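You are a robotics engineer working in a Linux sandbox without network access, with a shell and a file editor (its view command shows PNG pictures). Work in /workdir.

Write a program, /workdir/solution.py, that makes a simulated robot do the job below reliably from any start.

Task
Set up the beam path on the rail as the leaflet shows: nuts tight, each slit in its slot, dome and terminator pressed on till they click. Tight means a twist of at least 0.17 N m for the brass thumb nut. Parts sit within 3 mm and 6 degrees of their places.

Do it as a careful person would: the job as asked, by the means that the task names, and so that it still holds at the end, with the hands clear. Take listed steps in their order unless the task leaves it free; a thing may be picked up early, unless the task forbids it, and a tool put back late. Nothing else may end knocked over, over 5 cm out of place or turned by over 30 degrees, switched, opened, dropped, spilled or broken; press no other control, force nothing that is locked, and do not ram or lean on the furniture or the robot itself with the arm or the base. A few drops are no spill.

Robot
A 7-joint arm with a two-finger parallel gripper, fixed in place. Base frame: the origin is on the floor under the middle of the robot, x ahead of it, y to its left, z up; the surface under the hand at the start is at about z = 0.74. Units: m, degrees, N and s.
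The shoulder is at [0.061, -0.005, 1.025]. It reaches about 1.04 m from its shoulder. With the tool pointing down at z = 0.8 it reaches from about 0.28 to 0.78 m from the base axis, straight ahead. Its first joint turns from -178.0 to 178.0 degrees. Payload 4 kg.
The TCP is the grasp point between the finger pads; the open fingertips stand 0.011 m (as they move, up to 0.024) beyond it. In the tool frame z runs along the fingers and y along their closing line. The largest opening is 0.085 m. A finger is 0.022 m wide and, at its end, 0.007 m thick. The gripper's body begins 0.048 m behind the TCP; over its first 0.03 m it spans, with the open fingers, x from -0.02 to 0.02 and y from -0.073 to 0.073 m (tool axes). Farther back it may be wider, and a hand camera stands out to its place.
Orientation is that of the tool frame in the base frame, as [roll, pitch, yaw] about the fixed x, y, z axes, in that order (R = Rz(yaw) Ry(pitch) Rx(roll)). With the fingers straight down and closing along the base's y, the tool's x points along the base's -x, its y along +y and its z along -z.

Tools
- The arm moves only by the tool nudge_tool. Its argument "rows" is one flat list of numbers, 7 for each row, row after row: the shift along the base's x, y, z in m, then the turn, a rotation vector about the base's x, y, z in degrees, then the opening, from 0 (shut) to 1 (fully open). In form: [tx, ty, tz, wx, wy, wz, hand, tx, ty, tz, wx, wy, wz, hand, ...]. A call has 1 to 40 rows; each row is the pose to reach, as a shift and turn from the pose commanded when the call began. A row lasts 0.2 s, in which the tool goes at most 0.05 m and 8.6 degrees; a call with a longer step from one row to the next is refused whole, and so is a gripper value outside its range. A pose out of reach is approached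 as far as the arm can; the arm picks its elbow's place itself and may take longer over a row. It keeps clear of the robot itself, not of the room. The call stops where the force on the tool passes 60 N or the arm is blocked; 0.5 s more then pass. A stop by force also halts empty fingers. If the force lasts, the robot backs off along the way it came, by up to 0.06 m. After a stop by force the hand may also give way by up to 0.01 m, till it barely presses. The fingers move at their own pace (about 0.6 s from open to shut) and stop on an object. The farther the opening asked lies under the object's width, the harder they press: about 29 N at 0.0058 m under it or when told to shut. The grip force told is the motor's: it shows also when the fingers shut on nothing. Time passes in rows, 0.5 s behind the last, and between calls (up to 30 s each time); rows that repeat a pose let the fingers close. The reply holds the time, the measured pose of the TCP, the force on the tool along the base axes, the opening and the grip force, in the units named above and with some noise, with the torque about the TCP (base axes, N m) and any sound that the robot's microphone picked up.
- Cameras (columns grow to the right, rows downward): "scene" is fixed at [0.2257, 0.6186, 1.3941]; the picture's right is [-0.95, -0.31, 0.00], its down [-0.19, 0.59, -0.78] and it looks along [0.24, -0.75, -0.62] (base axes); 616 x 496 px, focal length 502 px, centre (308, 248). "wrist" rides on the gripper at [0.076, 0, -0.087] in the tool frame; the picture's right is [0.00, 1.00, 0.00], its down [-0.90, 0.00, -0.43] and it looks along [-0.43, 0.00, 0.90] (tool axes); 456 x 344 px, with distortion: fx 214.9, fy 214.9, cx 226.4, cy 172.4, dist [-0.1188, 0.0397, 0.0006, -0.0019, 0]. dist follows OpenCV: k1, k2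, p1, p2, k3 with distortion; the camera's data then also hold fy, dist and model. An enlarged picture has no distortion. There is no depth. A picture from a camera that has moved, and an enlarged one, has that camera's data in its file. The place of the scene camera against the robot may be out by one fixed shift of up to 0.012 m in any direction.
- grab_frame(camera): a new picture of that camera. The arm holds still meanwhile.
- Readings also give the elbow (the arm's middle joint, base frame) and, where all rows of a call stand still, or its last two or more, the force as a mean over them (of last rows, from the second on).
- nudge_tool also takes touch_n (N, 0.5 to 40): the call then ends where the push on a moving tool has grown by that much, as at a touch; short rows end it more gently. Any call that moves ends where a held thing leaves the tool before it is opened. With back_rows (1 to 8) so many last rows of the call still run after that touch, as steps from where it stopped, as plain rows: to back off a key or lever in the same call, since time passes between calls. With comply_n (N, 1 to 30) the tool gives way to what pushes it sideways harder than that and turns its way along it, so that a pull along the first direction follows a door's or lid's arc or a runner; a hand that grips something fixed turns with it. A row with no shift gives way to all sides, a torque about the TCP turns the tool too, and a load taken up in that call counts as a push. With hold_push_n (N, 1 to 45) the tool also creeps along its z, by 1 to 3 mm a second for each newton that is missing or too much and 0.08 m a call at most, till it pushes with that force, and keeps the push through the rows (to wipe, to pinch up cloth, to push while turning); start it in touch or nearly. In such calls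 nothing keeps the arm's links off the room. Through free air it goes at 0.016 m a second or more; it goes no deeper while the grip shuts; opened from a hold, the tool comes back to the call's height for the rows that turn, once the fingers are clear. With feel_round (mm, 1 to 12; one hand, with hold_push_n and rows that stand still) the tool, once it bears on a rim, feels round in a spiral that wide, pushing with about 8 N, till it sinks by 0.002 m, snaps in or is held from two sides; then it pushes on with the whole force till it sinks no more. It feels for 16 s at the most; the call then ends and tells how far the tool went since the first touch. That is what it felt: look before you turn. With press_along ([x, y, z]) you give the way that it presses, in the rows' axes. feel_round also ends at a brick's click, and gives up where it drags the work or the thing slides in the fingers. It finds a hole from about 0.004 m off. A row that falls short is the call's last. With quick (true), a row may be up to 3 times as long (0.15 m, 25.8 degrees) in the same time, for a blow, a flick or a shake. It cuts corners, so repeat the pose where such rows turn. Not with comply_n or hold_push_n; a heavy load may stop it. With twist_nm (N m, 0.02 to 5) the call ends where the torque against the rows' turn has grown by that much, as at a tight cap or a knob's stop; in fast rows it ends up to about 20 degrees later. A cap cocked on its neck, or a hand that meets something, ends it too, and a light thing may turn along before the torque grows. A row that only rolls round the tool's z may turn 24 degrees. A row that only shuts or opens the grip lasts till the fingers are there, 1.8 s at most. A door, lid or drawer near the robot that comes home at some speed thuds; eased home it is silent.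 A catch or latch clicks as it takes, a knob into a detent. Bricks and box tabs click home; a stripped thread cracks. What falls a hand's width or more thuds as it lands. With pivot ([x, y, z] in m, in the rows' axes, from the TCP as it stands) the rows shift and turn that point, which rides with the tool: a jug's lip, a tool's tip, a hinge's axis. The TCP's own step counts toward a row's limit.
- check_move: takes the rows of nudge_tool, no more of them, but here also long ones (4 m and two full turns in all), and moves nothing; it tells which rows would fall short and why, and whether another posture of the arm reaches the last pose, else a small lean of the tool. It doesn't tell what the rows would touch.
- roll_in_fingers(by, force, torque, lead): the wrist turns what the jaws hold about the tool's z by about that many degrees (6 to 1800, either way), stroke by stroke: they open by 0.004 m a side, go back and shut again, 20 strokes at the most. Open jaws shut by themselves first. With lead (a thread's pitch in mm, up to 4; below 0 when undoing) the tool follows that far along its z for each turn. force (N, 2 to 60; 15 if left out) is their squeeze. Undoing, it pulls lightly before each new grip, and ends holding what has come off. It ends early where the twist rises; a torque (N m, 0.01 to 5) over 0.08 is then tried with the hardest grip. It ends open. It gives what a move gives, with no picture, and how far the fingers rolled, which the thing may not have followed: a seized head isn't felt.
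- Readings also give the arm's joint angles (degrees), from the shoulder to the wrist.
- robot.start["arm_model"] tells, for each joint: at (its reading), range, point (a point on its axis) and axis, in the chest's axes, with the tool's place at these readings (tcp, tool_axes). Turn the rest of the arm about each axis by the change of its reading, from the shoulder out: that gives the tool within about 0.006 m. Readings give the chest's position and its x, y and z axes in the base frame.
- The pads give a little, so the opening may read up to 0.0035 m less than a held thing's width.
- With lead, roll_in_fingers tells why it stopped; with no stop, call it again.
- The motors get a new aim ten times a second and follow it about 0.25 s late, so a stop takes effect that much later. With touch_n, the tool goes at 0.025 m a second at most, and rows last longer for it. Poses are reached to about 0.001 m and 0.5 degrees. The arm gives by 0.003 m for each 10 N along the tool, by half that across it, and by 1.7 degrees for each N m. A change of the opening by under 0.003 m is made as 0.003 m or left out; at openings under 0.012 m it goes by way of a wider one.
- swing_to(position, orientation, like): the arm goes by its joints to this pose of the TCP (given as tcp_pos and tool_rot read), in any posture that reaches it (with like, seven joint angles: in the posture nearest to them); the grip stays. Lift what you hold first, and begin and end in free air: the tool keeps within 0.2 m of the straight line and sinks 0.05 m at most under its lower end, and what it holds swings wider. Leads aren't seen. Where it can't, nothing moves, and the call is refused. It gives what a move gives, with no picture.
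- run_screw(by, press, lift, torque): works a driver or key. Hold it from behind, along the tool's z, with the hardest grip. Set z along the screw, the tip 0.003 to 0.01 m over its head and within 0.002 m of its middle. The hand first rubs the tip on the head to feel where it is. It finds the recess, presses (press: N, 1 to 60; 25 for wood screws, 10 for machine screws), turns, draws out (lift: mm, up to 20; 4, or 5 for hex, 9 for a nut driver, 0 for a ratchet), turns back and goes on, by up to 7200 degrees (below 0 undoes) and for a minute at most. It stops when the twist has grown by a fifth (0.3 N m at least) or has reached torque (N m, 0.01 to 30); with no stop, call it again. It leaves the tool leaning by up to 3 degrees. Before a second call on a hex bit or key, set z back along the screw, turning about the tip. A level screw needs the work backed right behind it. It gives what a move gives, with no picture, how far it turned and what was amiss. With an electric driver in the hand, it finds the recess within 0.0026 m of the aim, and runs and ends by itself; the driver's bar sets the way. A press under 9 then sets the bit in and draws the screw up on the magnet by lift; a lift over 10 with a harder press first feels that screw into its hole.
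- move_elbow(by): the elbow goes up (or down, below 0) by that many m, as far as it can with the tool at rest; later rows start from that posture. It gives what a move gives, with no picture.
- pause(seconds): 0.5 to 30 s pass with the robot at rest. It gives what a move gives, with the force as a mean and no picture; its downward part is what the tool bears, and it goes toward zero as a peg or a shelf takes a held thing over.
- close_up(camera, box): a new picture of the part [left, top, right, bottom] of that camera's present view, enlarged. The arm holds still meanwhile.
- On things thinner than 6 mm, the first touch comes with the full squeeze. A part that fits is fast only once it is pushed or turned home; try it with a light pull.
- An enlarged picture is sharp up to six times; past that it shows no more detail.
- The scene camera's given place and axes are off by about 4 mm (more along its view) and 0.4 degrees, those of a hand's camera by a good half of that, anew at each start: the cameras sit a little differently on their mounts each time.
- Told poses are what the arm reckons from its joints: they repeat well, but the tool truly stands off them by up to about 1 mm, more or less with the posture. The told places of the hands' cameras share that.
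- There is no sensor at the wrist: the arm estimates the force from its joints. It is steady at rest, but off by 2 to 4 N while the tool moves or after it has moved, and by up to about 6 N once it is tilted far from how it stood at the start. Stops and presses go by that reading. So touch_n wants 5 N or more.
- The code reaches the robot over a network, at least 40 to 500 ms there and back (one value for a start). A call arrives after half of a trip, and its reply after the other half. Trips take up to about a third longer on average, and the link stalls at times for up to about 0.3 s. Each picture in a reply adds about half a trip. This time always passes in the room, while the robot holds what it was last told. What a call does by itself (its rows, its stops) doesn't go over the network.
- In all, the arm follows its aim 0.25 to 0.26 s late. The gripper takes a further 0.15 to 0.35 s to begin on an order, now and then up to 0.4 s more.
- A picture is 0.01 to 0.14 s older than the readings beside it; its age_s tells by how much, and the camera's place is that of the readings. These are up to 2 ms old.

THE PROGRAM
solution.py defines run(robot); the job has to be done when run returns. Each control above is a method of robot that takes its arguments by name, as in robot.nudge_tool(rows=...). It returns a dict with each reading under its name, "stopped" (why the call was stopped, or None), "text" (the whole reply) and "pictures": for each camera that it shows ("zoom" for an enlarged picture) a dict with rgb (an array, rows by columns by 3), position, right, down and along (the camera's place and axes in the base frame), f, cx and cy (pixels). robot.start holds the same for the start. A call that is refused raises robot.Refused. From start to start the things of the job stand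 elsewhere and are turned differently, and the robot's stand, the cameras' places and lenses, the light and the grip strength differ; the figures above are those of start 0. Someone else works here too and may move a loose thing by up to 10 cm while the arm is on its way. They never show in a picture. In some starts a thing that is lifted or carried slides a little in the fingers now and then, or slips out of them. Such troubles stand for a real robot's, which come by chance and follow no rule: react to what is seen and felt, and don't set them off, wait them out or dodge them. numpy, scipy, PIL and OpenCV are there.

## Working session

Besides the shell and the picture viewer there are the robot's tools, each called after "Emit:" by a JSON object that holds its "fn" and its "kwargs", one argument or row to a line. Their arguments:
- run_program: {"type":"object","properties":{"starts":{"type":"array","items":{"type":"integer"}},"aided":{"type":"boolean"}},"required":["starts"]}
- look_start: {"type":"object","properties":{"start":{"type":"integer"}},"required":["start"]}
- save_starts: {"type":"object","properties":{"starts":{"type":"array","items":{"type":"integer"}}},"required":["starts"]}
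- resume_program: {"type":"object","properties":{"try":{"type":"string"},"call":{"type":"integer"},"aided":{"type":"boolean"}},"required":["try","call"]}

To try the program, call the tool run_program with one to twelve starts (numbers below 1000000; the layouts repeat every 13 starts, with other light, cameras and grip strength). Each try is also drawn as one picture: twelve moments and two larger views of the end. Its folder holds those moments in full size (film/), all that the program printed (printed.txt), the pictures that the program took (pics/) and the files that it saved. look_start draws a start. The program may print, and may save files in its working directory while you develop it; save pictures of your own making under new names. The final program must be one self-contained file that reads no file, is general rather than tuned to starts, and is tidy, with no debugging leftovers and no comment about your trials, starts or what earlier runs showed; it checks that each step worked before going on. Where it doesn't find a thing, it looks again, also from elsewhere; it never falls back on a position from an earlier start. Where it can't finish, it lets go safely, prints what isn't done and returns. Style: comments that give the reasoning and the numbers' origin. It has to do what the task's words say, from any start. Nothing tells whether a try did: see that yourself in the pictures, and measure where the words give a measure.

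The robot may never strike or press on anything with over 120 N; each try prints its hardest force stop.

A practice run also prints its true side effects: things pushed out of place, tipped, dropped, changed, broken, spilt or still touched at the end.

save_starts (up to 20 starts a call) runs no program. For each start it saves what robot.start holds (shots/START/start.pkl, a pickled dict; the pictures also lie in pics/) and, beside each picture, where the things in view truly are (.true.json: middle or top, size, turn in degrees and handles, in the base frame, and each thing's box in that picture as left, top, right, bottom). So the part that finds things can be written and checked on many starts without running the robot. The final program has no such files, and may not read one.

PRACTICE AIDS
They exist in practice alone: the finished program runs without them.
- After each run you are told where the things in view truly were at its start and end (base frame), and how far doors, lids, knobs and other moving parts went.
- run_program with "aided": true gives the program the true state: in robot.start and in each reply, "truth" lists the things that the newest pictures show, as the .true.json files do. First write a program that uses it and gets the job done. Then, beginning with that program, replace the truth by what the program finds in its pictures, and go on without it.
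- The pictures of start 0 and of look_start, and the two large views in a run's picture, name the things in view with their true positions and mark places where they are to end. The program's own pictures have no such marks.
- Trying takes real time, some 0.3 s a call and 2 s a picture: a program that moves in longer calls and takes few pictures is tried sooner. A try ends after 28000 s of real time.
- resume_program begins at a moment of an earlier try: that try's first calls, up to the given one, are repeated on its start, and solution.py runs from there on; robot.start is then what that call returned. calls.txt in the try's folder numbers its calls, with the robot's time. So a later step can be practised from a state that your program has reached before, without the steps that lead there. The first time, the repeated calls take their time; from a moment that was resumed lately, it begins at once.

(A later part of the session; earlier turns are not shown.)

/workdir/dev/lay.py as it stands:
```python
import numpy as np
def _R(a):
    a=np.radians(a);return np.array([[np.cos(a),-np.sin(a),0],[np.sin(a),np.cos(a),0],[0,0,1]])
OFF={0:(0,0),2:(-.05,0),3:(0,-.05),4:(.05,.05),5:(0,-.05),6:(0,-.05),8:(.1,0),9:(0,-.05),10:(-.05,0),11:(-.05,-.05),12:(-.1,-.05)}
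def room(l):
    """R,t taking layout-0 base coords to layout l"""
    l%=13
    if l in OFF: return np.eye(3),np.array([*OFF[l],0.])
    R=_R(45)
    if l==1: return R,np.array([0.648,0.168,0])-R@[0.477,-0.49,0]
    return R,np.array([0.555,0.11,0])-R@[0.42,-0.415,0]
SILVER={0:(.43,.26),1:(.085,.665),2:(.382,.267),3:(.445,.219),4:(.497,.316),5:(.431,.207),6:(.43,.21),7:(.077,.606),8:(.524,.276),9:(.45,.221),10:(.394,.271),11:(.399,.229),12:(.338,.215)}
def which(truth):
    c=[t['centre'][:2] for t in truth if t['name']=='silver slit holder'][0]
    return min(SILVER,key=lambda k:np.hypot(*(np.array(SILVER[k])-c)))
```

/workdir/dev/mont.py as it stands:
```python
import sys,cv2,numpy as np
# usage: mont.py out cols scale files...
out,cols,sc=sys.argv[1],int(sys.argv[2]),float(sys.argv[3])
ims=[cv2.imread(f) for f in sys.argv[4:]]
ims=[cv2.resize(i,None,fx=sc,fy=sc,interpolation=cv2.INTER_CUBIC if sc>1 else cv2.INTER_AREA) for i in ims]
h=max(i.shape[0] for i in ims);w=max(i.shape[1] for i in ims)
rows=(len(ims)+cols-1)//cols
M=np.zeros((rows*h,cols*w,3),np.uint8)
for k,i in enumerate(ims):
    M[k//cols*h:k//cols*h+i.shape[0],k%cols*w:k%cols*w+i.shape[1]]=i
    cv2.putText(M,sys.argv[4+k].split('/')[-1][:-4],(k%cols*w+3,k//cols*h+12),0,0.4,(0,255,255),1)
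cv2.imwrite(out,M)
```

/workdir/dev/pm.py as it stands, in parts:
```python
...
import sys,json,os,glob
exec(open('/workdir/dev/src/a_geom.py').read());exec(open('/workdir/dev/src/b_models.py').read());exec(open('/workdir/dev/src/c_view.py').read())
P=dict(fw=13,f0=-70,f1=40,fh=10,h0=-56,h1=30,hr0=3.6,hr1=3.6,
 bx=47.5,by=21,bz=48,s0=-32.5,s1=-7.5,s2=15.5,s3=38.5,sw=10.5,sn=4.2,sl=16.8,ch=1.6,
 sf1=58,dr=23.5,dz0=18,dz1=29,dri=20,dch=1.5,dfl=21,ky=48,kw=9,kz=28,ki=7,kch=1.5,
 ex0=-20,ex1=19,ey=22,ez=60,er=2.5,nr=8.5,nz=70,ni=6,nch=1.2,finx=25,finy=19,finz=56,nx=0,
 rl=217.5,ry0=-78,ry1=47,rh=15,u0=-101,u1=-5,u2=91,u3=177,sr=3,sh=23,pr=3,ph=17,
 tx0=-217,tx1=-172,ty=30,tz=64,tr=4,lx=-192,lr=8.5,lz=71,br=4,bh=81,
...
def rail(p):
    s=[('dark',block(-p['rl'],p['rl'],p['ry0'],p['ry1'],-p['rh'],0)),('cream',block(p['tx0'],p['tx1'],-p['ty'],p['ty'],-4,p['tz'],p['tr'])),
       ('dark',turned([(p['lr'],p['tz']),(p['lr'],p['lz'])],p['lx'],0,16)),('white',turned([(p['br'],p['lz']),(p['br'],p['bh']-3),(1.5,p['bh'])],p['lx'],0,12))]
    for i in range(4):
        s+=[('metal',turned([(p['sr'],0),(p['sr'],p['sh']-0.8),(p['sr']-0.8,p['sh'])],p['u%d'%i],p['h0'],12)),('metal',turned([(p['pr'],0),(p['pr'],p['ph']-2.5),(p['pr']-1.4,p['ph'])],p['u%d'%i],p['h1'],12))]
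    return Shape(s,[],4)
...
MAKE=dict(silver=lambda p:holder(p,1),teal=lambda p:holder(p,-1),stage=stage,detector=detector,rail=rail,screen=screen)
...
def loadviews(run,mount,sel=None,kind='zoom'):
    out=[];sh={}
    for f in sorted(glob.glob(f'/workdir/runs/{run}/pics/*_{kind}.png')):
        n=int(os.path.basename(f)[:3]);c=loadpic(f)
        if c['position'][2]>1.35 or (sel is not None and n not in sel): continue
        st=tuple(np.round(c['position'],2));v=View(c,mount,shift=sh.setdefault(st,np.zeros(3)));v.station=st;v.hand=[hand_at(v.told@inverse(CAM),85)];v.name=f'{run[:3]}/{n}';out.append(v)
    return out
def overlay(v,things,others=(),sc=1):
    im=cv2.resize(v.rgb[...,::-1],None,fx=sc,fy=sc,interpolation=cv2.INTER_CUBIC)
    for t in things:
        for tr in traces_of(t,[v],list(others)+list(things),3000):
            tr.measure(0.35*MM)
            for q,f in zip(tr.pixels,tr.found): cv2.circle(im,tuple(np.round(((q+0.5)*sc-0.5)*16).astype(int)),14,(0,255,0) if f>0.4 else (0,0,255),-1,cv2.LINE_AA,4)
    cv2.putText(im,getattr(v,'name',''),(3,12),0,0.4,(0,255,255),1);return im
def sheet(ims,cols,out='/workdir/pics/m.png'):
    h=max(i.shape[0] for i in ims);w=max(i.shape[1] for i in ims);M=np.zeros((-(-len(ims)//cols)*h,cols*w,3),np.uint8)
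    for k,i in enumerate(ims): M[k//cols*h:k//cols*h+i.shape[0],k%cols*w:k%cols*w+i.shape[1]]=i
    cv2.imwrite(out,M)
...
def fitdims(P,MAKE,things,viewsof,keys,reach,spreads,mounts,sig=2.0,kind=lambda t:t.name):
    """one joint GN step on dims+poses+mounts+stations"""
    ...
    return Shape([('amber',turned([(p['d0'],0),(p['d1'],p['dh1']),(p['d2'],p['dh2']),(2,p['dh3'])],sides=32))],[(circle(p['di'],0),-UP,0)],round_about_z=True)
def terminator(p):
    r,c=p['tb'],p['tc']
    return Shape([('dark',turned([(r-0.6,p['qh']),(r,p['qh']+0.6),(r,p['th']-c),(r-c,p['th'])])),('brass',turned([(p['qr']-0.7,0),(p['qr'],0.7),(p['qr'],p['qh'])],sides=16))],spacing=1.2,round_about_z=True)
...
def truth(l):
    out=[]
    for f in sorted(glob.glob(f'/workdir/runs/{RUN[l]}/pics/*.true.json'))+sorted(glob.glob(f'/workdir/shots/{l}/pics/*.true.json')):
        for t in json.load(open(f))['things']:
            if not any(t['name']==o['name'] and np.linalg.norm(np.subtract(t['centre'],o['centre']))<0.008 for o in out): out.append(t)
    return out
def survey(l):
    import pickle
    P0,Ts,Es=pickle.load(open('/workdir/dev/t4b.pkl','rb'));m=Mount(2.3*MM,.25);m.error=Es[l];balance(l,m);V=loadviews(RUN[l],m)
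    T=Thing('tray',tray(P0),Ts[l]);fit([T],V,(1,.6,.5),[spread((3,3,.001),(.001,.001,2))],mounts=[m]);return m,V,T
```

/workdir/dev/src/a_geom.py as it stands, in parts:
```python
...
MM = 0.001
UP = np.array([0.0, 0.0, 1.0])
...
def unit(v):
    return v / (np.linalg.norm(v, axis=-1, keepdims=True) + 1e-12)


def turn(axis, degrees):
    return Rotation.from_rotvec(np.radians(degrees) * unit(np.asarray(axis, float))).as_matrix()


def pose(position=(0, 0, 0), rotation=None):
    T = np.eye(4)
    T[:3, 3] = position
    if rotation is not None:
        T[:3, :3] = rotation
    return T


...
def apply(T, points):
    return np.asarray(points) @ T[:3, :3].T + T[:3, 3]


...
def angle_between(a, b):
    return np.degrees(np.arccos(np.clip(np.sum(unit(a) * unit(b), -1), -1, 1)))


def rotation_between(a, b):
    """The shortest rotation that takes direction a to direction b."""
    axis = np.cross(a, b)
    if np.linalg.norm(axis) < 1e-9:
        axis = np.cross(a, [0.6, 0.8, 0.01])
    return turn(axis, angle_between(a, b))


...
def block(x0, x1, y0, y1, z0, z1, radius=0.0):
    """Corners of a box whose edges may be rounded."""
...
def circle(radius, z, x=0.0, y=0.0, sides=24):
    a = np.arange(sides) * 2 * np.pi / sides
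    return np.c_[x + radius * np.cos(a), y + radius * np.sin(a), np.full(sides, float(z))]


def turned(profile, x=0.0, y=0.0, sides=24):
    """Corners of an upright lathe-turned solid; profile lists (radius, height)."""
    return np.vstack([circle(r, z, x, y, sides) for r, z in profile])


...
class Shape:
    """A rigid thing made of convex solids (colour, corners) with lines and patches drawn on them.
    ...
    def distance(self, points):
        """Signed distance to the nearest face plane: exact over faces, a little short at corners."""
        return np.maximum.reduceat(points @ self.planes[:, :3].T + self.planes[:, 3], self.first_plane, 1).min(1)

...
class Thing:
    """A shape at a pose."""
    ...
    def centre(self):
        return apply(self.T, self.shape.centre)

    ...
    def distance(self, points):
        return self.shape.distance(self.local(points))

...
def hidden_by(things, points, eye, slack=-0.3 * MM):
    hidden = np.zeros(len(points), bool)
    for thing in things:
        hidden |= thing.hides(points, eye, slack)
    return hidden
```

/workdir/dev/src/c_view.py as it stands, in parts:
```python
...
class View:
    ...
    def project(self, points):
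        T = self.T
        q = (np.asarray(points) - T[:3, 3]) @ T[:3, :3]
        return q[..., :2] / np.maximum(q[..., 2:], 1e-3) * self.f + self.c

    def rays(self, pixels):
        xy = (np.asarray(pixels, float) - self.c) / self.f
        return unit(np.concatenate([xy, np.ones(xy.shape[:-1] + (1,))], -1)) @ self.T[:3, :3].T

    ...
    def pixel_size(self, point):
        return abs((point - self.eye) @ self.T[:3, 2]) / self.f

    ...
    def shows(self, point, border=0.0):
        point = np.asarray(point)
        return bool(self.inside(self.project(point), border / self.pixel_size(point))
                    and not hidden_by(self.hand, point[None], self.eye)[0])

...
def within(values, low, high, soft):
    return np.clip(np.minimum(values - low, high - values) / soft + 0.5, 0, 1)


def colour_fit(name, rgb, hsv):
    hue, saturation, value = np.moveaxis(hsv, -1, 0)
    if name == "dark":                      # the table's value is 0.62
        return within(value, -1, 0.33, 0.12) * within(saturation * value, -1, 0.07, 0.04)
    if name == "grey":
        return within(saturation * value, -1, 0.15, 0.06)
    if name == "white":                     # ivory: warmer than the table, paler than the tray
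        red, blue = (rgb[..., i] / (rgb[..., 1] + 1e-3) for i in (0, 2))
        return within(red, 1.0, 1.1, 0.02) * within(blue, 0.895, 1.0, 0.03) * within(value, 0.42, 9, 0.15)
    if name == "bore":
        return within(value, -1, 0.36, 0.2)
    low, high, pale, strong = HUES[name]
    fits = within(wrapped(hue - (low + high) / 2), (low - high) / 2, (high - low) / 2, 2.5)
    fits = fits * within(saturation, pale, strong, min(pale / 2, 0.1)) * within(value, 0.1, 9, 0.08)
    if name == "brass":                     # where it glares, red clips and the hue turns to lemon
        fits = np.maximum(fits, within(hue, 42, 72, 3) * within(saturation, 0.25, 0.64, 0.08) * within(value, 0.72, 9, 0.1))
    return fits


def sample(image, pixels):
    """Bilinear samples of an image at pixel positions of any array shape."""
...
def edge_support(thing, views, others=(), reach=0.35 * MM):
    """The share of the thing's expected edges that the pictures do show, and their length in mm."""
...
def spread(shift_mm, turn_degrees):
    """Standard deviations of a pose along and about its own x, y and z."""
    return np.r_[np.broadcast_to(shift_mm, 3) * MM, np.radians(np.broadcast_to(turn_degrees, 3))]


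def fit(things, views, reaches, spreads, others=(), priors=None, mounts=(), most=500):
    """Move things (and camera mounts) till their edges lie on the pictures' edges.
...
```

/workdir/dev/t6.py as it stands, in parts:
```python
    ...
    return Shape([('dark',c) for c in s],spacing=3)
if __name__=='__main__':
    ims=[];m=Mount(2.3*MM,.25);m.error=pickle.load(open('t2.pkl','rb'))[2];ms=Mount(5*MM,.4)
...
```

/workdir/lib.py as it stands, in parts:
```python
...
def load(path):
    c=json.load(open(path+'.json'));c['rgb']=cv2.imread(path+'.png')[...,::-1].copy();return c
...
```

```bash
cd /workdir/dev; export OMP_NUM_THREADS=1 OPENBLAS_NUM_THREADS=1; python - <<'E'
s=open('src/c_view.py').read()
s=s.replace("within(value, -1, 0.33, 0.12) * within(saturation * value, -1, 0.07, 0.04)","within(value, -1, 0.27, 0.12) * within(saturation * value, -1, 0.06, 0.04)")
s=s.replace('''        red, blue = (rgb[..., i] / (rgb[..., 1] + 1e-3) for i in (0, 2))
        return within(red, 1.0, 1.1, 0.02) * within(blue, 0.895, 1.0, 0.03) * within(value, 0.42, 9, 0.15)
''','''        red, green, blue = np.moveaxis(cv2.GaussianBlur(rgb, (0, 0), 1.2) + 1e-3, -1, 0)
        return within(red / green, 0.988, 1.07, 0.016) * within(blue / green, 0.92, 0.995, 0.025) * within(value, 0.48, 9, 0.36)
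''')
open('src/c_view.py','w').write(s)
E
cat > src/d_find.py <<'E'

# ------------------------------------------------------------------ finding the small parts

# The colour that gives each kind of part away, and how much each colour counts in a fit.
MARK = {"nut": "brass", "powder": "pink", "dome": "amber", "terminator": "dark"}
COLOUR_WEIGHT = {"grey": 0.15, "bore": 1.0}


def level_picture(view, image, xs, ys, z):
    """An image of the view, redrawn as a map of the level z (rows along y, columns along x)."""
    T = view.T
    K = np.array([[view.f, 0, view.c[0]], [0, view.f, view.c[1]], [0, 0, 1]])
    grid = np.c_[[xs[1] - xs[0], 0, 0], [0, ys[1] - ys[0], 0], np.array([xs[0], ys[0], z]) - T[:3, 3]]
    H = K @ T[:3, :3].T @ grid
    level = cv2.warpPerspective(image, H, (len(xs), len(ys)), flags=cv2.INTER_LINEAR | cv2.WARP_INVERSE_MAP)
    level[H[2, 0] * np.arange(len(xs)) + H[2, 1] * np.arange(len(ys))[:, None] + H[2, 2] < 0.02] = 0
    return level


def by_station(views):
    groups = {}
    for view in views:
        groups.setdefault(id(view.shift), []).append(view)
    return list(groups.values())


class Votes:
    """A grid of points over the table, each with how well the stations agree on its colour."""

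    def __init__(self, views, low, high, step=2.5 * MM):
        self.stations, self.step = by_station(views), step
        self.xs, self.ys = (np.arange(low[i], high[i], step) for i in (0, 1))
        self.zs = np.arange(low[2], high[2], 2 * step)
        self.points = np.stack(np.meshgrid(self.zs, self.ys, self.xs, indexing="ij")[::-1], -1)
        self.seen_by = self._sum("clear")

    def _sum(self, colour):
        return np.array([sum(np.max([level_picture(v, v.colour(colour), self.xs, self.ys, z) for v in group], 0)
                             for group in self.stations) for z in self.zs])

    def peaks(self, colour, known, most):
        """The best separate spots of a colour that lie in none of the known things."""
        # Squaring favours what all stations agree on over the streak that one leaves along its rays.
        votes = (self._sum(colour) / np.maximum(self.seen_by, 2)) ** 2
        for thing in known:
            near = (votes > 0.02) & (np.linalg.norm(self.points - thing.centre, axis=-1) < thing.shape.radius + 0.004)
            votes[near] *= thing.distance(self.points[near]) > 1.5 * MM
        blobs = ndimage.gaussian_filter(votes, (0.8, 1.6, 1.6), mode="constant")
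        if colour in ("dark", "white"):     # the floor and the leaflet have these too, but in sheets
            blobs -= 1.2 * ndimage.gaussian_filter(votes, (0.8, 6, 6), mode="nearest")
        found = []
        while len(found) < most and blobs.max() > 0.04:
            spot = self.points.reshape(-1, 3)[blobs.argmax()]
            blobs[np.linalg.norm(self.points - spot, axis=-1) < 0.017] = 0
            for _ in range(3):
                near = np.linalg.norm(self.points - spot, axis=-1) < 0.014
                spot = np.average(self.points[near], 0, votes[near] + 1e-9)
            found.append(spot)
        return found


def directions(count):
    """Evenly spread unit vectors, from straight up to straight down."""
    z = np.linspace(1, -1, count)
    a = np.arange(count) * np.pi * (3 - 5 ** 0.5)
    return np.c_[np.sqrt(1 - z * z) * np.cos(a), np.sqrt(1 - z * z) * np.sin(a), z]


@functools.cache
def attitudes(round_about_z):
    """All the ways that a part may lie, some 15 degrees apart; slits are alike after half a turn."""
    rolls = [turn(UP, a) for a in ([0] if round_about_z else range(0, 180, 15))]
    return np.array([rotation_between(UP, d) @ roll for d in directions(180) for roll in rolls])


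def closest_views(views, point, radius):
    """From each station the picture that shows the most round a point; the sharper one if several do."""
    best = []
    for group in by_station(views):
        def merit(view):
            room = np.minimum(view.project(point), view.size - view.project(point)).min() * view.pixel_size(point)
            return min(room, radius) - view.pixel_size(point)
        view = max(group, key=merit)
        if view.inside(view.project(point)):
            best.append(view)
    return best


def colour_match(shape, R, p, views, others=()):
    """How well the surface's colours show in the pictures, for many poses (R, p) at once."""
    got, asked = np.zeros(len(R)), np.full(len(R), 1e-6)
    for colour in set(shape.skin_colours):
        index = np.flatnonzero(shape.skin_colours == colour)
        stride = 1 + len(index) // 50
        index = index[::stride]
        points = np.einsum("kij,nj->kni", R, shape.skin[index]) + p[:, None]
        normals = np.einsum("kij,nj->kni", R, shape.skin_normals[index])
        for view in views:
            pixels = view.project(points)
            weight = np.maximum(normals @ unit(view.eye - p[0]), 0) * stride * COLOUR_WEIGHT.get(colour, 1.0)
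            weight *= sample(view.colour("clear"), pixels) * view.inside(pixels, 0)
            if others:
                weight *= ~hidden_by(others, points.reshape(-1, 3), view.eye, 0.5 * MM).reshape(weight.shape)
            got += np.sum(weight * sample(view.colour(colour), pixels), 1)
            asked += weight.sum(1)
    return got / asked


def sunk(shape, R, p, solid_things):
    """How deep (m) each pose lies in the table or in other things."""
    probes = shape.skin[::1 + len(shape.skin) // 60]
    points = np.einsum("kij,nj->kni", R, probes) + p[:, None]
    depth = TABLE - points[..., 2].min(1)
    for thing in solid_things:
        if thing.distance(p[:1])[0] < 3 * shape.radius:
            inside = -thing.distance(points.reshape(-1, 3)).reshape(len(R), -1)
            depth = np.maximum(depth, np.where(thing.name in SOCKETED and R[:, 2, 2] > 0.95, 0, inside.max(1)))
    return np.maximum(depth, 0)


def likeness(thing, views, others):
    """0 to 1: how well edges and colours together bear a pose out."""
    others = [o for o in others if o is not thing and o.distance(thing.centre[None])[0] < 0.08]
    R, p = thing.T[None, :3, :3], thing.T[None, :3, 3]
    support, length = edge_support(thing, views, others, 0.45 * MM)
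    colours = colour_match(thing.shape, R, p, views, others)[0]
    return support * colours * length / (length + 30) * np.exp(-(sunk(thing.shape, R, p, others)[0] / 0.004) ** 2)


def best_pose(kind, shape, spot, views, others):
    """The pose of a part whose telling colour lies at a spot, and its likeness."""
    views = closest_views(views, spot, 0.03)
    others = [o for o in others if o.distance(spot[None])[0] < 0.08]
    mark = shape.skin[shape.skin_colours == MARK.get(kind, kind)].mean(0)
    rng = np.random.default_rng(0)

    def merit(R, at):
        p = at - R @ mark
        return colour_match(shape, R, p, views) - sunk(shape, R, p, others) / 0.025

    def distinct(R, scores, most, degrees):
        kept = []
        for k in np.argsort(-scores):
            same = R[kept, :, 2] @ R[k, :, 2] > math.cos(math.radians(degrees))
            if not shape.round:
                same &= np.abs(R[kept, :, 0] @ R[k, :, 0]) > math.cos(math.radians(degrees))
            if not same.any():
                kept.append(k)
                if len(kept) == most:
                    break
        return kept

    # Colours sort the attitudes, a random walk improves the best ones, and the edges decide.
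    R = attitudes(shape.round)
    R = R[distinct(R, merit(R, np.tile(spot, (len(R), 1))), 24, 25)]
    at, rows = np.tile(spot, (len(R), 1)), np.arange(len(R))
    for size in (1, 0.8, 0.6, 0.4, 0.3):
        steps = rng.normal(size=(len(R), 24, 6)) * size
        steps[:, 0] = 0
        tried_R = Rotation.from_rotvec(0.12 * steps[..., 3:].reshape(-1, 3)).as_matrix() @ np.repeat(R, 24, 0)
        tried_at = (at[:, None] + 1.8 * MM * steps[..., :3]).reshape(-1, 3)
        scores = merit(tried_R, tried_at)
        best = scores.reshape(-1, 24).argmax(1) + 24 * rows
        R, at, scores = tried_R[best], tried_at[best], scores[best]
    results = []
    for k in distinct(R, scores, 8, 25):
        thing = Thing(kind, shape, pose(at[k] - R[k] @ mark, R[k]))
        fit([thing], views, (2.0, 1.2, 0.7), [spread(3, 12)], others, most=150)
        results.append((likeness(thing, views, others), thing))
    _, thing = max(results, key=lambda result: result[0])
    fit([thing], views, (1.0, 0.6, 0.4), [spread(2, 8)], others)
    return thing, likeness(thing, views, others)
E
cat >> pm.py <<'E'
TABLE=0.740;SOCKETED={'tray','silver','teal','stage','detector','rail'}
exec(open('/workdir/dev/src/d_find.py').read())
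WIN=dict(red=(17,18),blue=(16.7,18.3),yellow=(13,22),green=(14.5,20.5),white=(13,22),purple=(13,22))
for c_,(a_,b_) in WIN.items(): P['w0'+c_]=a_;P['w1'+c_]=b_
def slit(p,colour,wide=False):
    t,c,wy,w0,w1=(p['ot'],p['oct'],p['owy'],p['ow0'],p['ow1']) if wide else (p['pt'],p['ct'],p['wy'],p['w0'+colour],p['w1'+colour])
    return Shape([(colour,block(-c,c,-p['cy'],p['cy'],p['cz0'],46,p['cr'])),('grey',block(-t,t,-p['pw'],p['pw'],p['pb'],p['cz0']))],
      patches=[('dark' if w1-w0>3 else 'grey',[[s*t,-wy,w0],[s*t,wy,w0],[s*t,wy,w1],[s*t,-wy,w1]],[s,0,0]) for s in (1,-1)])
E
sed -i 's/np.where(thing.name in SOCKETED and R\[:, 2, 2\] > 0.95, 0, inside.max(1))/np.where((thing.name in SOCKETED) \& (R[:, 2, 2] > 0.95), 0, inside.max(1))/' src/d_find.py
cat > t9.py <<'E'
from pm import *
import time,pickle
np.set_printoptions(precision=3,suppress=True,linewidth=200)
P.update(pt=2.2,ot=7.8,pw=14.8,ow0=10,ow1=24,owy=8)
if os.path.exists('dims.pkl'): P.update(pickle.load(open('dims.pkl','rb')))
N=dict(red=1,blue=1,green=1,purple=1,orange=2,powder=1,dome=1,yellow=1,nut=4,terminator=1,white=1)
SH_={k:MAKE[k](P) for k in N}
def crop(t,V,th):
    o=[]
    for v in closest_views(V,t.centre,0.03)[:3]:
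        im=overlay(v,[t],th,2);c=(v.project(t.centre)*2).astype(int);im=cv2.copyMakeBorder(im,130,130,130,130,0);c=np.clip(c,0,v.size*2);o.append(cv2.resize(im[c[1]:c[1]+260,c[0]:c[0]+260],(156,156),interpolation=cv2.INTER_AREA))
    while len(o)<3:o.append(np.zeros((156,156,3),np.uint8))
    return np.hstack(o)
if __name__=='__main__':
  for l in map(int,sys.argv[1:]):
    t0=time.time();m,V,T=survey(l);c=T.T[:3,3];vo=Votes(V,c+[-.25,-.25,.003],c+[.25,.25,.065]);known=[T];ims=[];log=''
    r=[t for t in truth(l) if 'rail' in t['name']][0];R=turn(UP,r['yaw']);known.append(Thing('rail',rail({**P,'rh':19.5,'ry0':-80,'ry1':44.5}),pose(np.r_[r['centre'][:2],.7595]+R@[0,.0175,0],R)))
    for k,n in N.items():
        hard=k in('white','terminator');res=[]
        for s in vo.peaks(MARK.get(k,k),known,n+(4 if hard else 1)):
            t,sc=best_pose(k,SH_[k],s,V,known);res.append((sc,t))
        res.sort(key=lambda x:-x[0]);log+=f' {k}:'+','.join('%.2f'%x[0] for x in res)
        for sc,t in res[:n]: known.append(t);t.score=sc
    for t in known[2:]:
        im=crop(t,V,known);cv2.putText(im,'%s %.2f tilt %d'%(t.name,t.score,angle_between(t.T[:3,2],UP)),(3,12),0,.45,(0,255,255),1);ims.append(im)
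    print(l,'%.0fs'%(time.time()-t0),log);sheet(ims,4,f'../pics/f{l}.png');pickle.dump([(t.name,t.T,t.score) for t in known[2:]],open(f'found{l}.pkl','wb'))
E
(python t9.py 8 & python t9.py 12; wait)
```

```text
8 23s  red:0.63,0.61 blue:0.49,0.34 green:0.40,0.40 purple:0.56,0.52 orange:0.70,0.62,0.42 powder:0.65,0.65 dome:0.55,0.45 yellow:0.54,0.20 nut:0.64,0.63,0.61,0.58,0.58 terminator:0.46,0.19,0.18,0.15,0.15 white:0.45,0.45,0.23,0.18,0.17
12 23s  red:0.21,0.13 blue:0.54,0.53 green:0.48,0.33 purple:0.39,0.36 orange:0.48,0.32,0.26 powder:0.62,0.62 dome:0.51,0.50 yellow:0.53,0.18 nut:0.61,0.61,0.61,0.59,0.50 terminator:0.45,0.15,0.14,0.14,0.11 white:0.48,0.32,0.27,0.24,0.22
```

View /workdir/pics/f8.png

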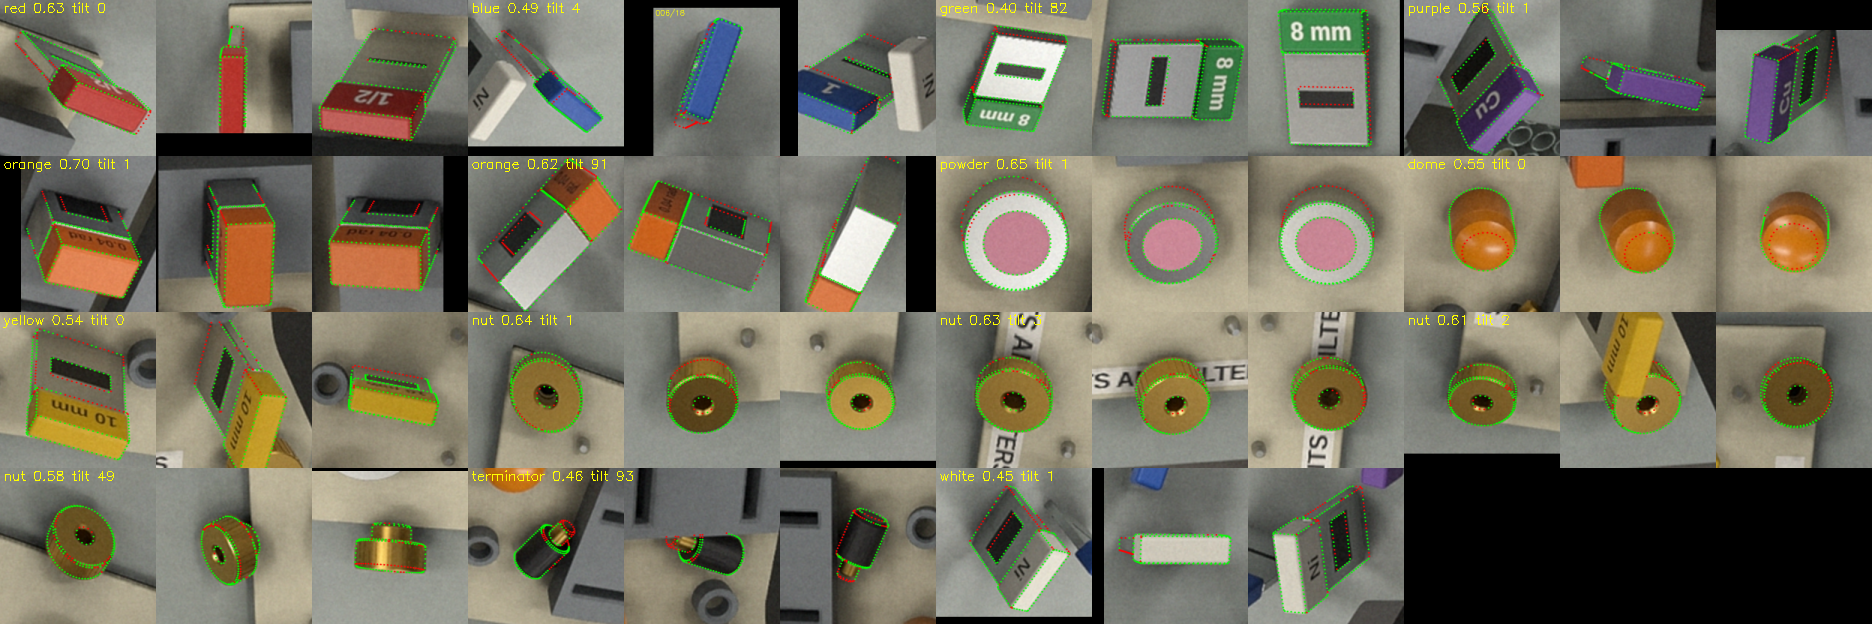

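```bash
cd /workdir/dev; export OMP_NUM_THREADS=1 OPENBLAS_NUM_THREADS=1; python - <<'E'
s=open('t9.py').read()
s=s.replace("        res.sort(key=lambda x:-x[0]);log","        res.sort(key=lambda x:-x[0]);res=[r for i,r in enumerate(res) if all(np.linalg.norm(r[1].centre-o[1].centre)>0.011 for o in res[:i])];log")
open('t9.py','w').write(s)
E
(python t9.py 0 1 2 3 4 5 8 & python t9.py 6 7 9 10 11 12; wait); python mont.py ../pics/m.png 1 1 ../pics/f12.png ../pics/f1.png ../pics/f7.png
```

```text
6 23s  red:0.59,0.28 blue:0.67 green:0.57 purple:0.45 orange:0.65,0.61 powder:0.66 dome:0.50 yellow:0.51 nut:0.68,0.64,0.62,0.48 terminator:0.53,0.16,0.16,0.12,0.12 white:0.50,0.43,0.41,0.39
7 22s  red:0.56 blue:0.63 green:0.48 purple:0.22 orange:0.60,0.58,0.31 powder:0.63 dome:0.58 yellow:0.53 nut:0.65,0.64,0.64,0.37 terminator:0.50,0.35,0.34,0.16,0.10 white:0.46,0.18,0.18
9 22s  red:0.54 blue:0.56 green:0.54 purple:0.55 orange:0.71,0.64 powder:0.28,0.21 dome:0.45 yellow:0.55 nut:0.63,0.63,0.55,0.51 terminator:0.50,0.15,0.15,0.14,0.12 white:0.49,0.44,0.43
10 22s  red:0.57 blue:0.62 green:0.47 purple:0.59 orange:0.72,0.62 powder:0.65 dome:0.55 yellow:0.54 nut:0.67,0.64,0.63,0.48 terminator:0.53,0.24,0.11,0.11,0.08 white:0.43,0.29,0.26,0.24
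11 25s  red:0.56 blue:0.60 green:0.56 purple:0.55 orange:0.56,0.32,0.28 powder:0.63 dome:0.52 yellow:0.59 nut:0.63,0.62,0.61,0.58 terminator:0.49,0.29,0.27,0.16,0.15 white:0.25,0.19,0.19,0.11
12 28s  red:0.21,0.13 blue:0.54 green:0.48 purple:0.39 orange:0.48,0.32 powder:0.62 dome:0.51 yellow:0.53,0.18 nut:0.61,0.61,0.59,0.50 terminator:0.45,0.15,0.14,0.14,0.11 white:0.48,0.27,0.22
0 22s  red:0.33,0.13 blue:0.40,0.21 green:0.50 purple:0.55 orange:0.66,0.41,0.25 powder:0.69 dome:0.54 yellow:0.58 nut:0.65,0.64,0.62,0.59 terminator:0.62,0.23,0.17,0.13,0.07 white:0.56,0.27,0.23,0.15
1 24s  red:0.53 blue:0.63,0.22 green:0.25 purple:0.47 orange:0.56,0.37 powder:0.56 dome:0.51 yellow:0.49 nut:0.62,0.61,0.58,0.48 terminator:0.38,0.13,0.13,0.11,0.08 white:0.43,0.20,0.17,0.15
2 21s  red:0.40,0.28 blue:0.57 green:0.48 purple:0.46 orange:0.67,0.45 powder:0.64 dome:0.54 yellow:0.48,0.24 nut:0.64,0.64,0.58,0.56 terminator:0.50,0.16,0.15,0.13,0.12 white:0.30,0.24,0.20
3 21s  red:0.64 blue:0.59,0.25 green:0.53 purple:0.60 orange:0.71,0.60,0.21 powder:0.64 dome:0.55 yellow:0.52,0.38 nut:0.66,0.61,0.38,0.24 terminator:0.53,0.17,0.15,0.14,0.14 white:0.57,0.47,0.44
4 22s  red:0.59,0.34 blue:0.61 green:0.30,0.23 purple:0.57 orange:0.71,0.58 powder:0.55,0.39 dome:0.56 yellow:0.51 nut:0.60,0.59,0.57,0.52 terminator:0.56,0.15,0.15,0.11,0.10 white:0.46,0.27,0.24,0.20,0.16
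5 25s  red:0.29 blue:0.38 green:0.53 purple:0.54 orange:0.71,0.67 powder:0.64 dome:0.53 yellow:0.47 nut:0.63,0.61,0.60,0.58 terminator:0.45,0.20,0.18,0.13,0.12 white:0.51,0.42,0.33
8 24s  red:0.63 blue:0.49,0.34 green:0.40 purple:0.56 orange:0.70,0.62 powder:0.65 dome:0.55 yellow:0.54,0.20 nut:0.64,0.63,0.61,0.58 terminator:0.46,0.19,0.18,0.15,0.15 white:0.45,0.23,0.17
```

View /workdir/pics/m.png

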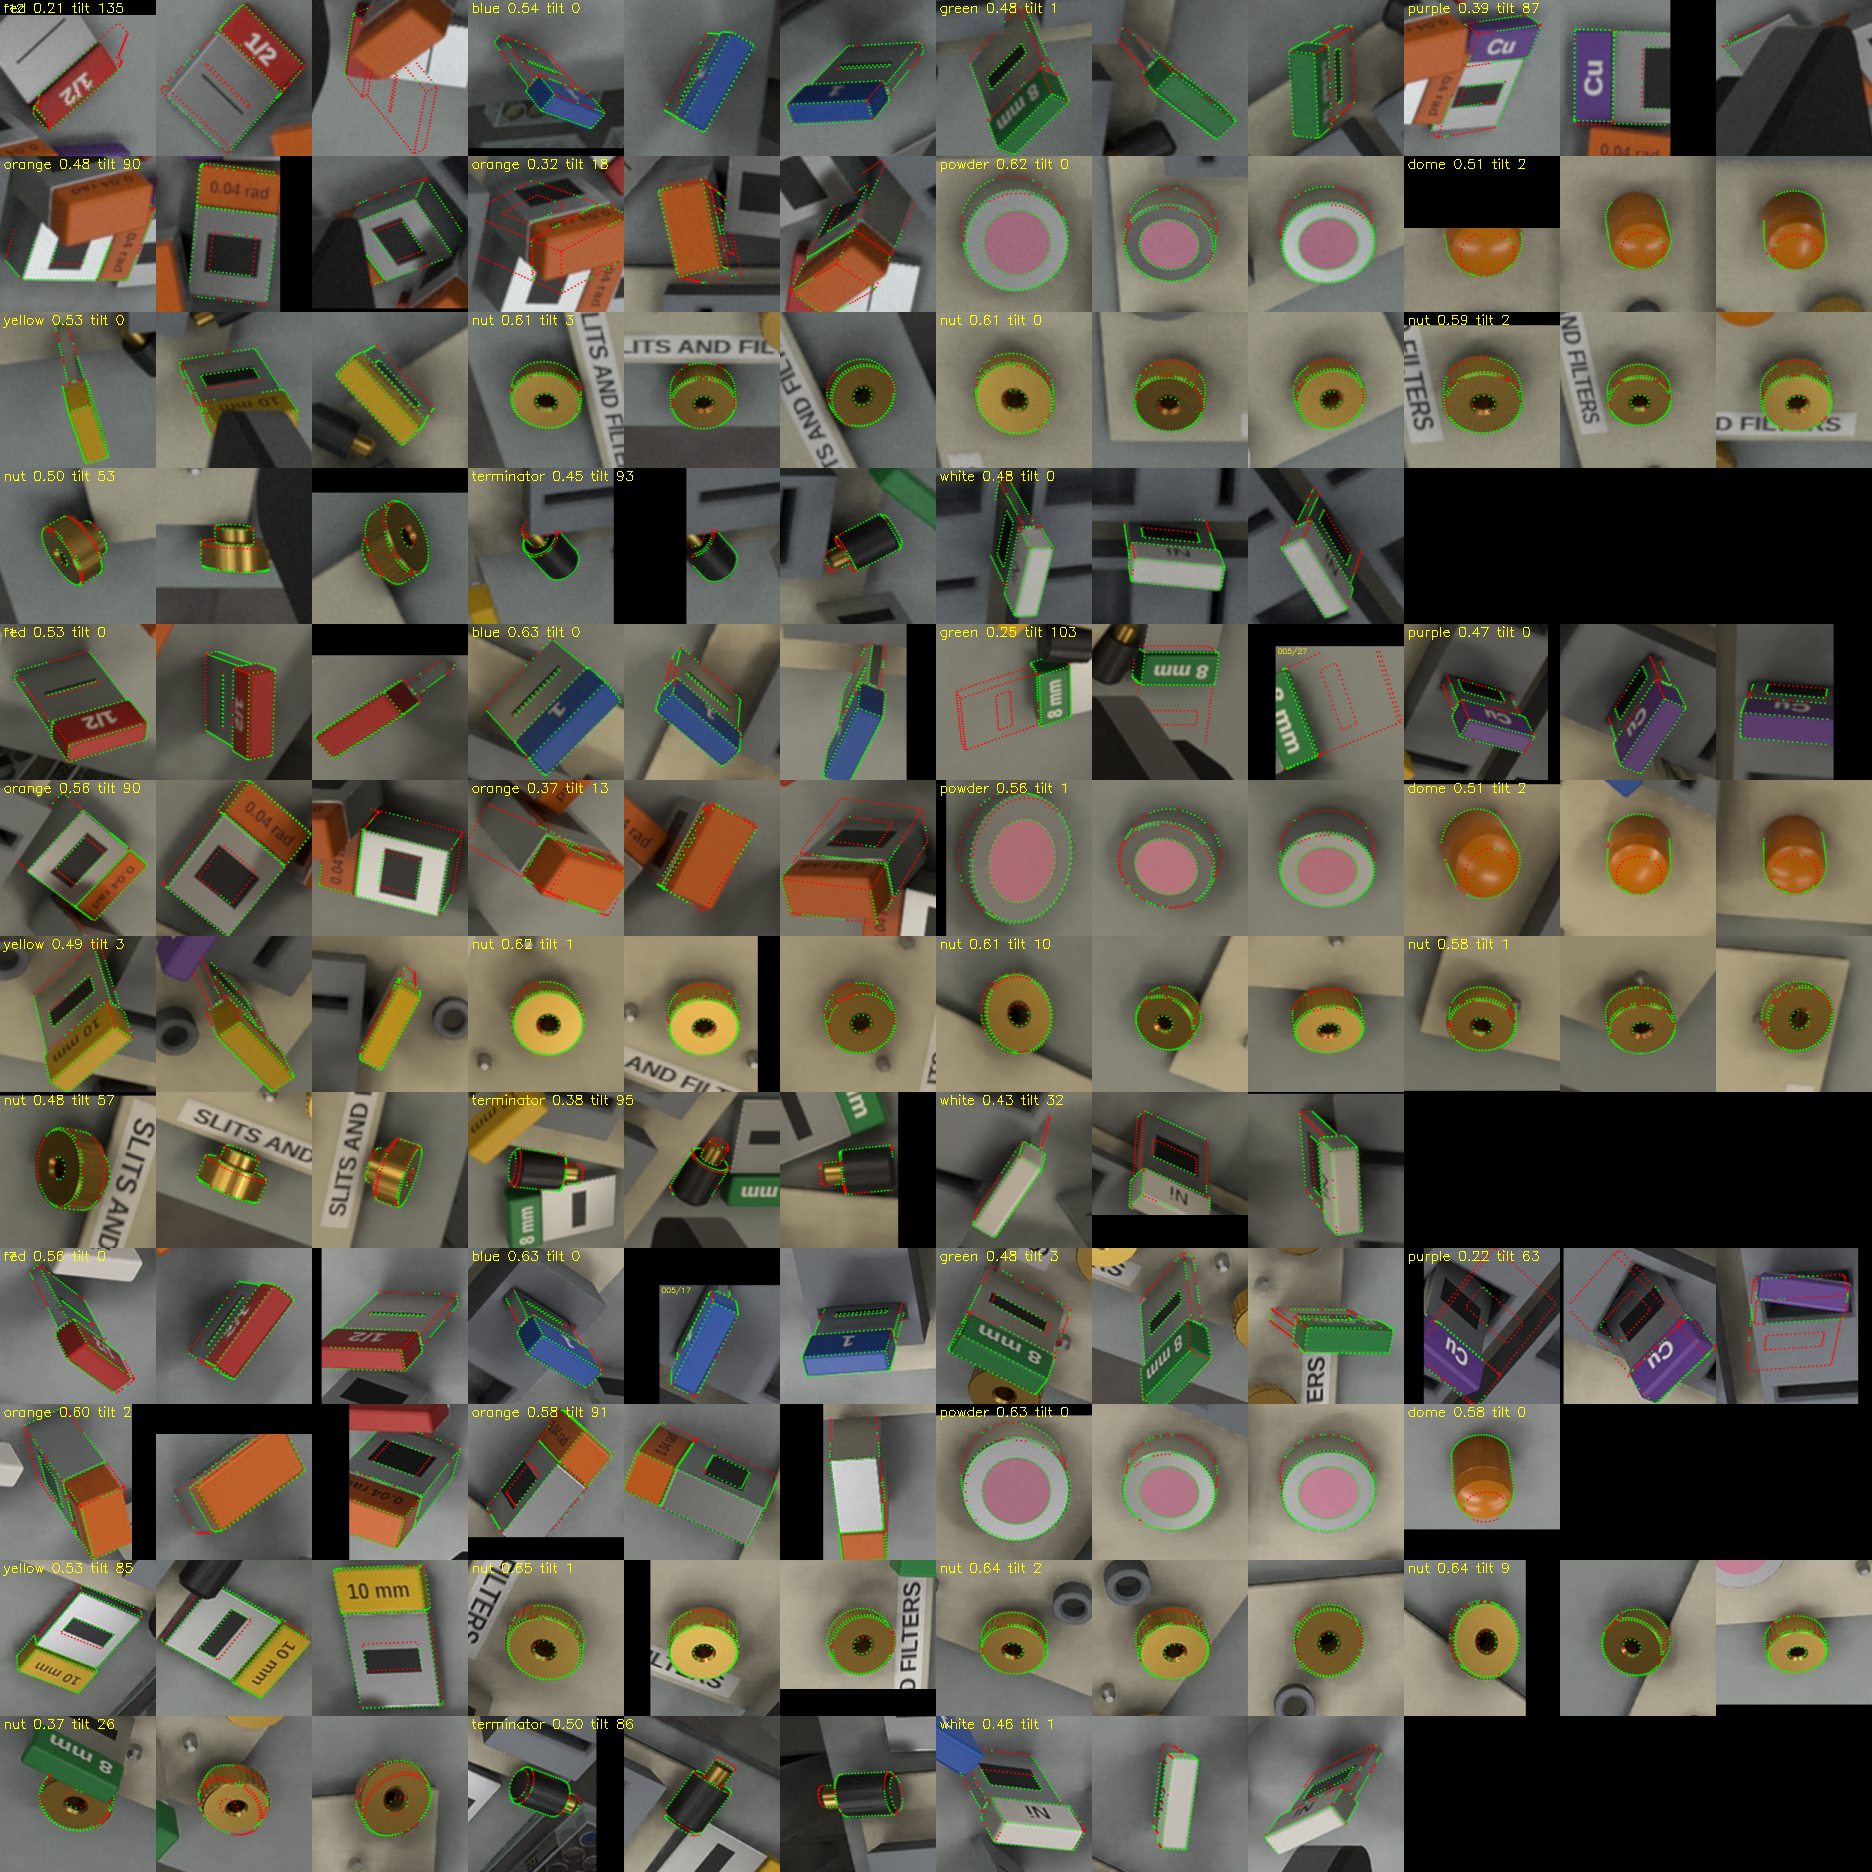

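```bash
cd /workdir/dev; export OMP_NUM_THREADS=1 OPENBLAS_NUM_THREADS=1; cat > t10.py <<'E'
from t9 import *
P.update(qh=7,th=26.5,qr=3.6,dh1=19,d2=9.5,dh2=23.5,d3=5,dh25=26,dh3=27)
def dome(p):
    return Shape([('amber',turned([(p['d0'],0),(p['d1'],p['dh1']),(p['d2'],p['dh2']),(p['d3'],p['dh25']),(0.5,p['dh3'])],sides=32))],[(circle(p['di'],0),-UP,0)],round_about_z=True)
MAKE['dome']=dome
th=[];VV={};ms=[];close=[]
for l in (6,9,0,3,4,5,8,10):
    m,V,T=survey(l);ms.append(m)
    f=[Thing(n,MAKE[n](P),Tt) for n,Tt,sc in pickle.load(open(f'found{l}.pkl','rb')) if sc>0.44]
    if l in(6,9):
        C=loadviews(f'007_start{l}',m);V=V+C
        for t in f:
            fit([t],closest_views(C,t.centre,0.02)+closest_views(V[:18],t.centre,0.02),(2,1,.6),[spread(2,5)],f+[T])
            close+=[(t,v,f) for v in C if v.shows(t.centre,0.012)]
    for t in f: VV[id(t)]=V
    th+=f
print(len(th))
keys='pt pw cz0 ct cy cr wy ot oct owy ow0 ow1 kr kh hr hh hc nb mr mh mc md d0 d1 dh1 d2 dh2 d3 dh25 dh3 qr qh tb th tc pb'.split()+[a+c for c in WIN for a in('w0','w1')]
import pm
for r in (1.5,1,.8,.6,.5,.4,.3,.3,.25):
    fitdims(P,MAKE,th,lambda t:VV[id(t)],keys,r,[spread(2,4)]*len(th),ms)
print({k:round(P[k],1) for k in keys})
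pickle.dump({k:P[k] for k in keys},open('dims2.pkl','wb'))
for t in th[:26]: print(t.name,int(angle_between(t.T[:3,2],UP)),round(apply(t.T,t.shape.corners)[:,2].min(),4),end='; ')
ims=[overlay(v,[t],f) for t,v,f in close];sheet([cv2.resize(i,None,fx=.68,fy=.68,interpolation=cv2.INTER_AREA) for i in ims[:42]],6)
E
time python t10.py
```

```text
109
{'pt': 1.9, 'pw': 14.7, 'cz0': 32.2, 'ct': 4.5, 'cy': 14.9, 'cr': 1.3, 'wy': 10.0, 'ot': 8.0, 'oct': 8.0, 'owy': 10.0, 'ow0': 9.4, 'ow1': 23.1, 'kr': 7.3, 'kh': 5.1, 'hr': 12.4, 'hh': 14.8, 'hc': 0.1, 'nb': 4.3, 'mr': 17.5, 'mh': 15.1, 'mc': 0.0, 'md': 11.6, 'd0': 12.4, 'd1': 12.3, 'dh1': 15.3, 'd2': 11.0, 'dh2': 20.9, 'd3': 6.3, 'dh25': 23.7, 'dh3': 24.0, 'qr': 3.9, 'qh': 6.7, 'tb': 7.6, 'th': 25.8, 'tc': 1.8, 'pb': 0.5, 'w0red': 16.8, 'w1red': 16.8, 'w0blue': 16.9, 'w1blue': 16.9, 'w0yellow': 11.7, 'w1yellow': 19.9, 'w0green': 13.0, 'w1green': 19.1, 'w0white': 9.9, 'w1white': 22.0, 'w0purple': 10.9, 'w1purple': 21.0}
red 1 0.7514; blue 0 0.7517; green 0 0.7485; purple 85 0.7401; orange 1 0.7404; orange 0 0.7406; powder 0 0.7472; dome 0 0.7405; yellow 0 0.7484; nut 1 0.7482; nut 1 0.7479; nut 2 0.7482; nut 89 0.7397; terminator 89 0.7479; white 53 0.7446; red 14 0.7501; blue 52 0.7423; green 0 0.7501; purple 0 0.7422; orange 0 0.7531; orange 0 0.7424; dome 90 0.7417; yellow 0 0.7531; nut 10 0.7419; nut 1 0.7498; nut 46 0.7415; 
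real	0m44.856s
user	0m44.391s
sys	0m0.488s
```

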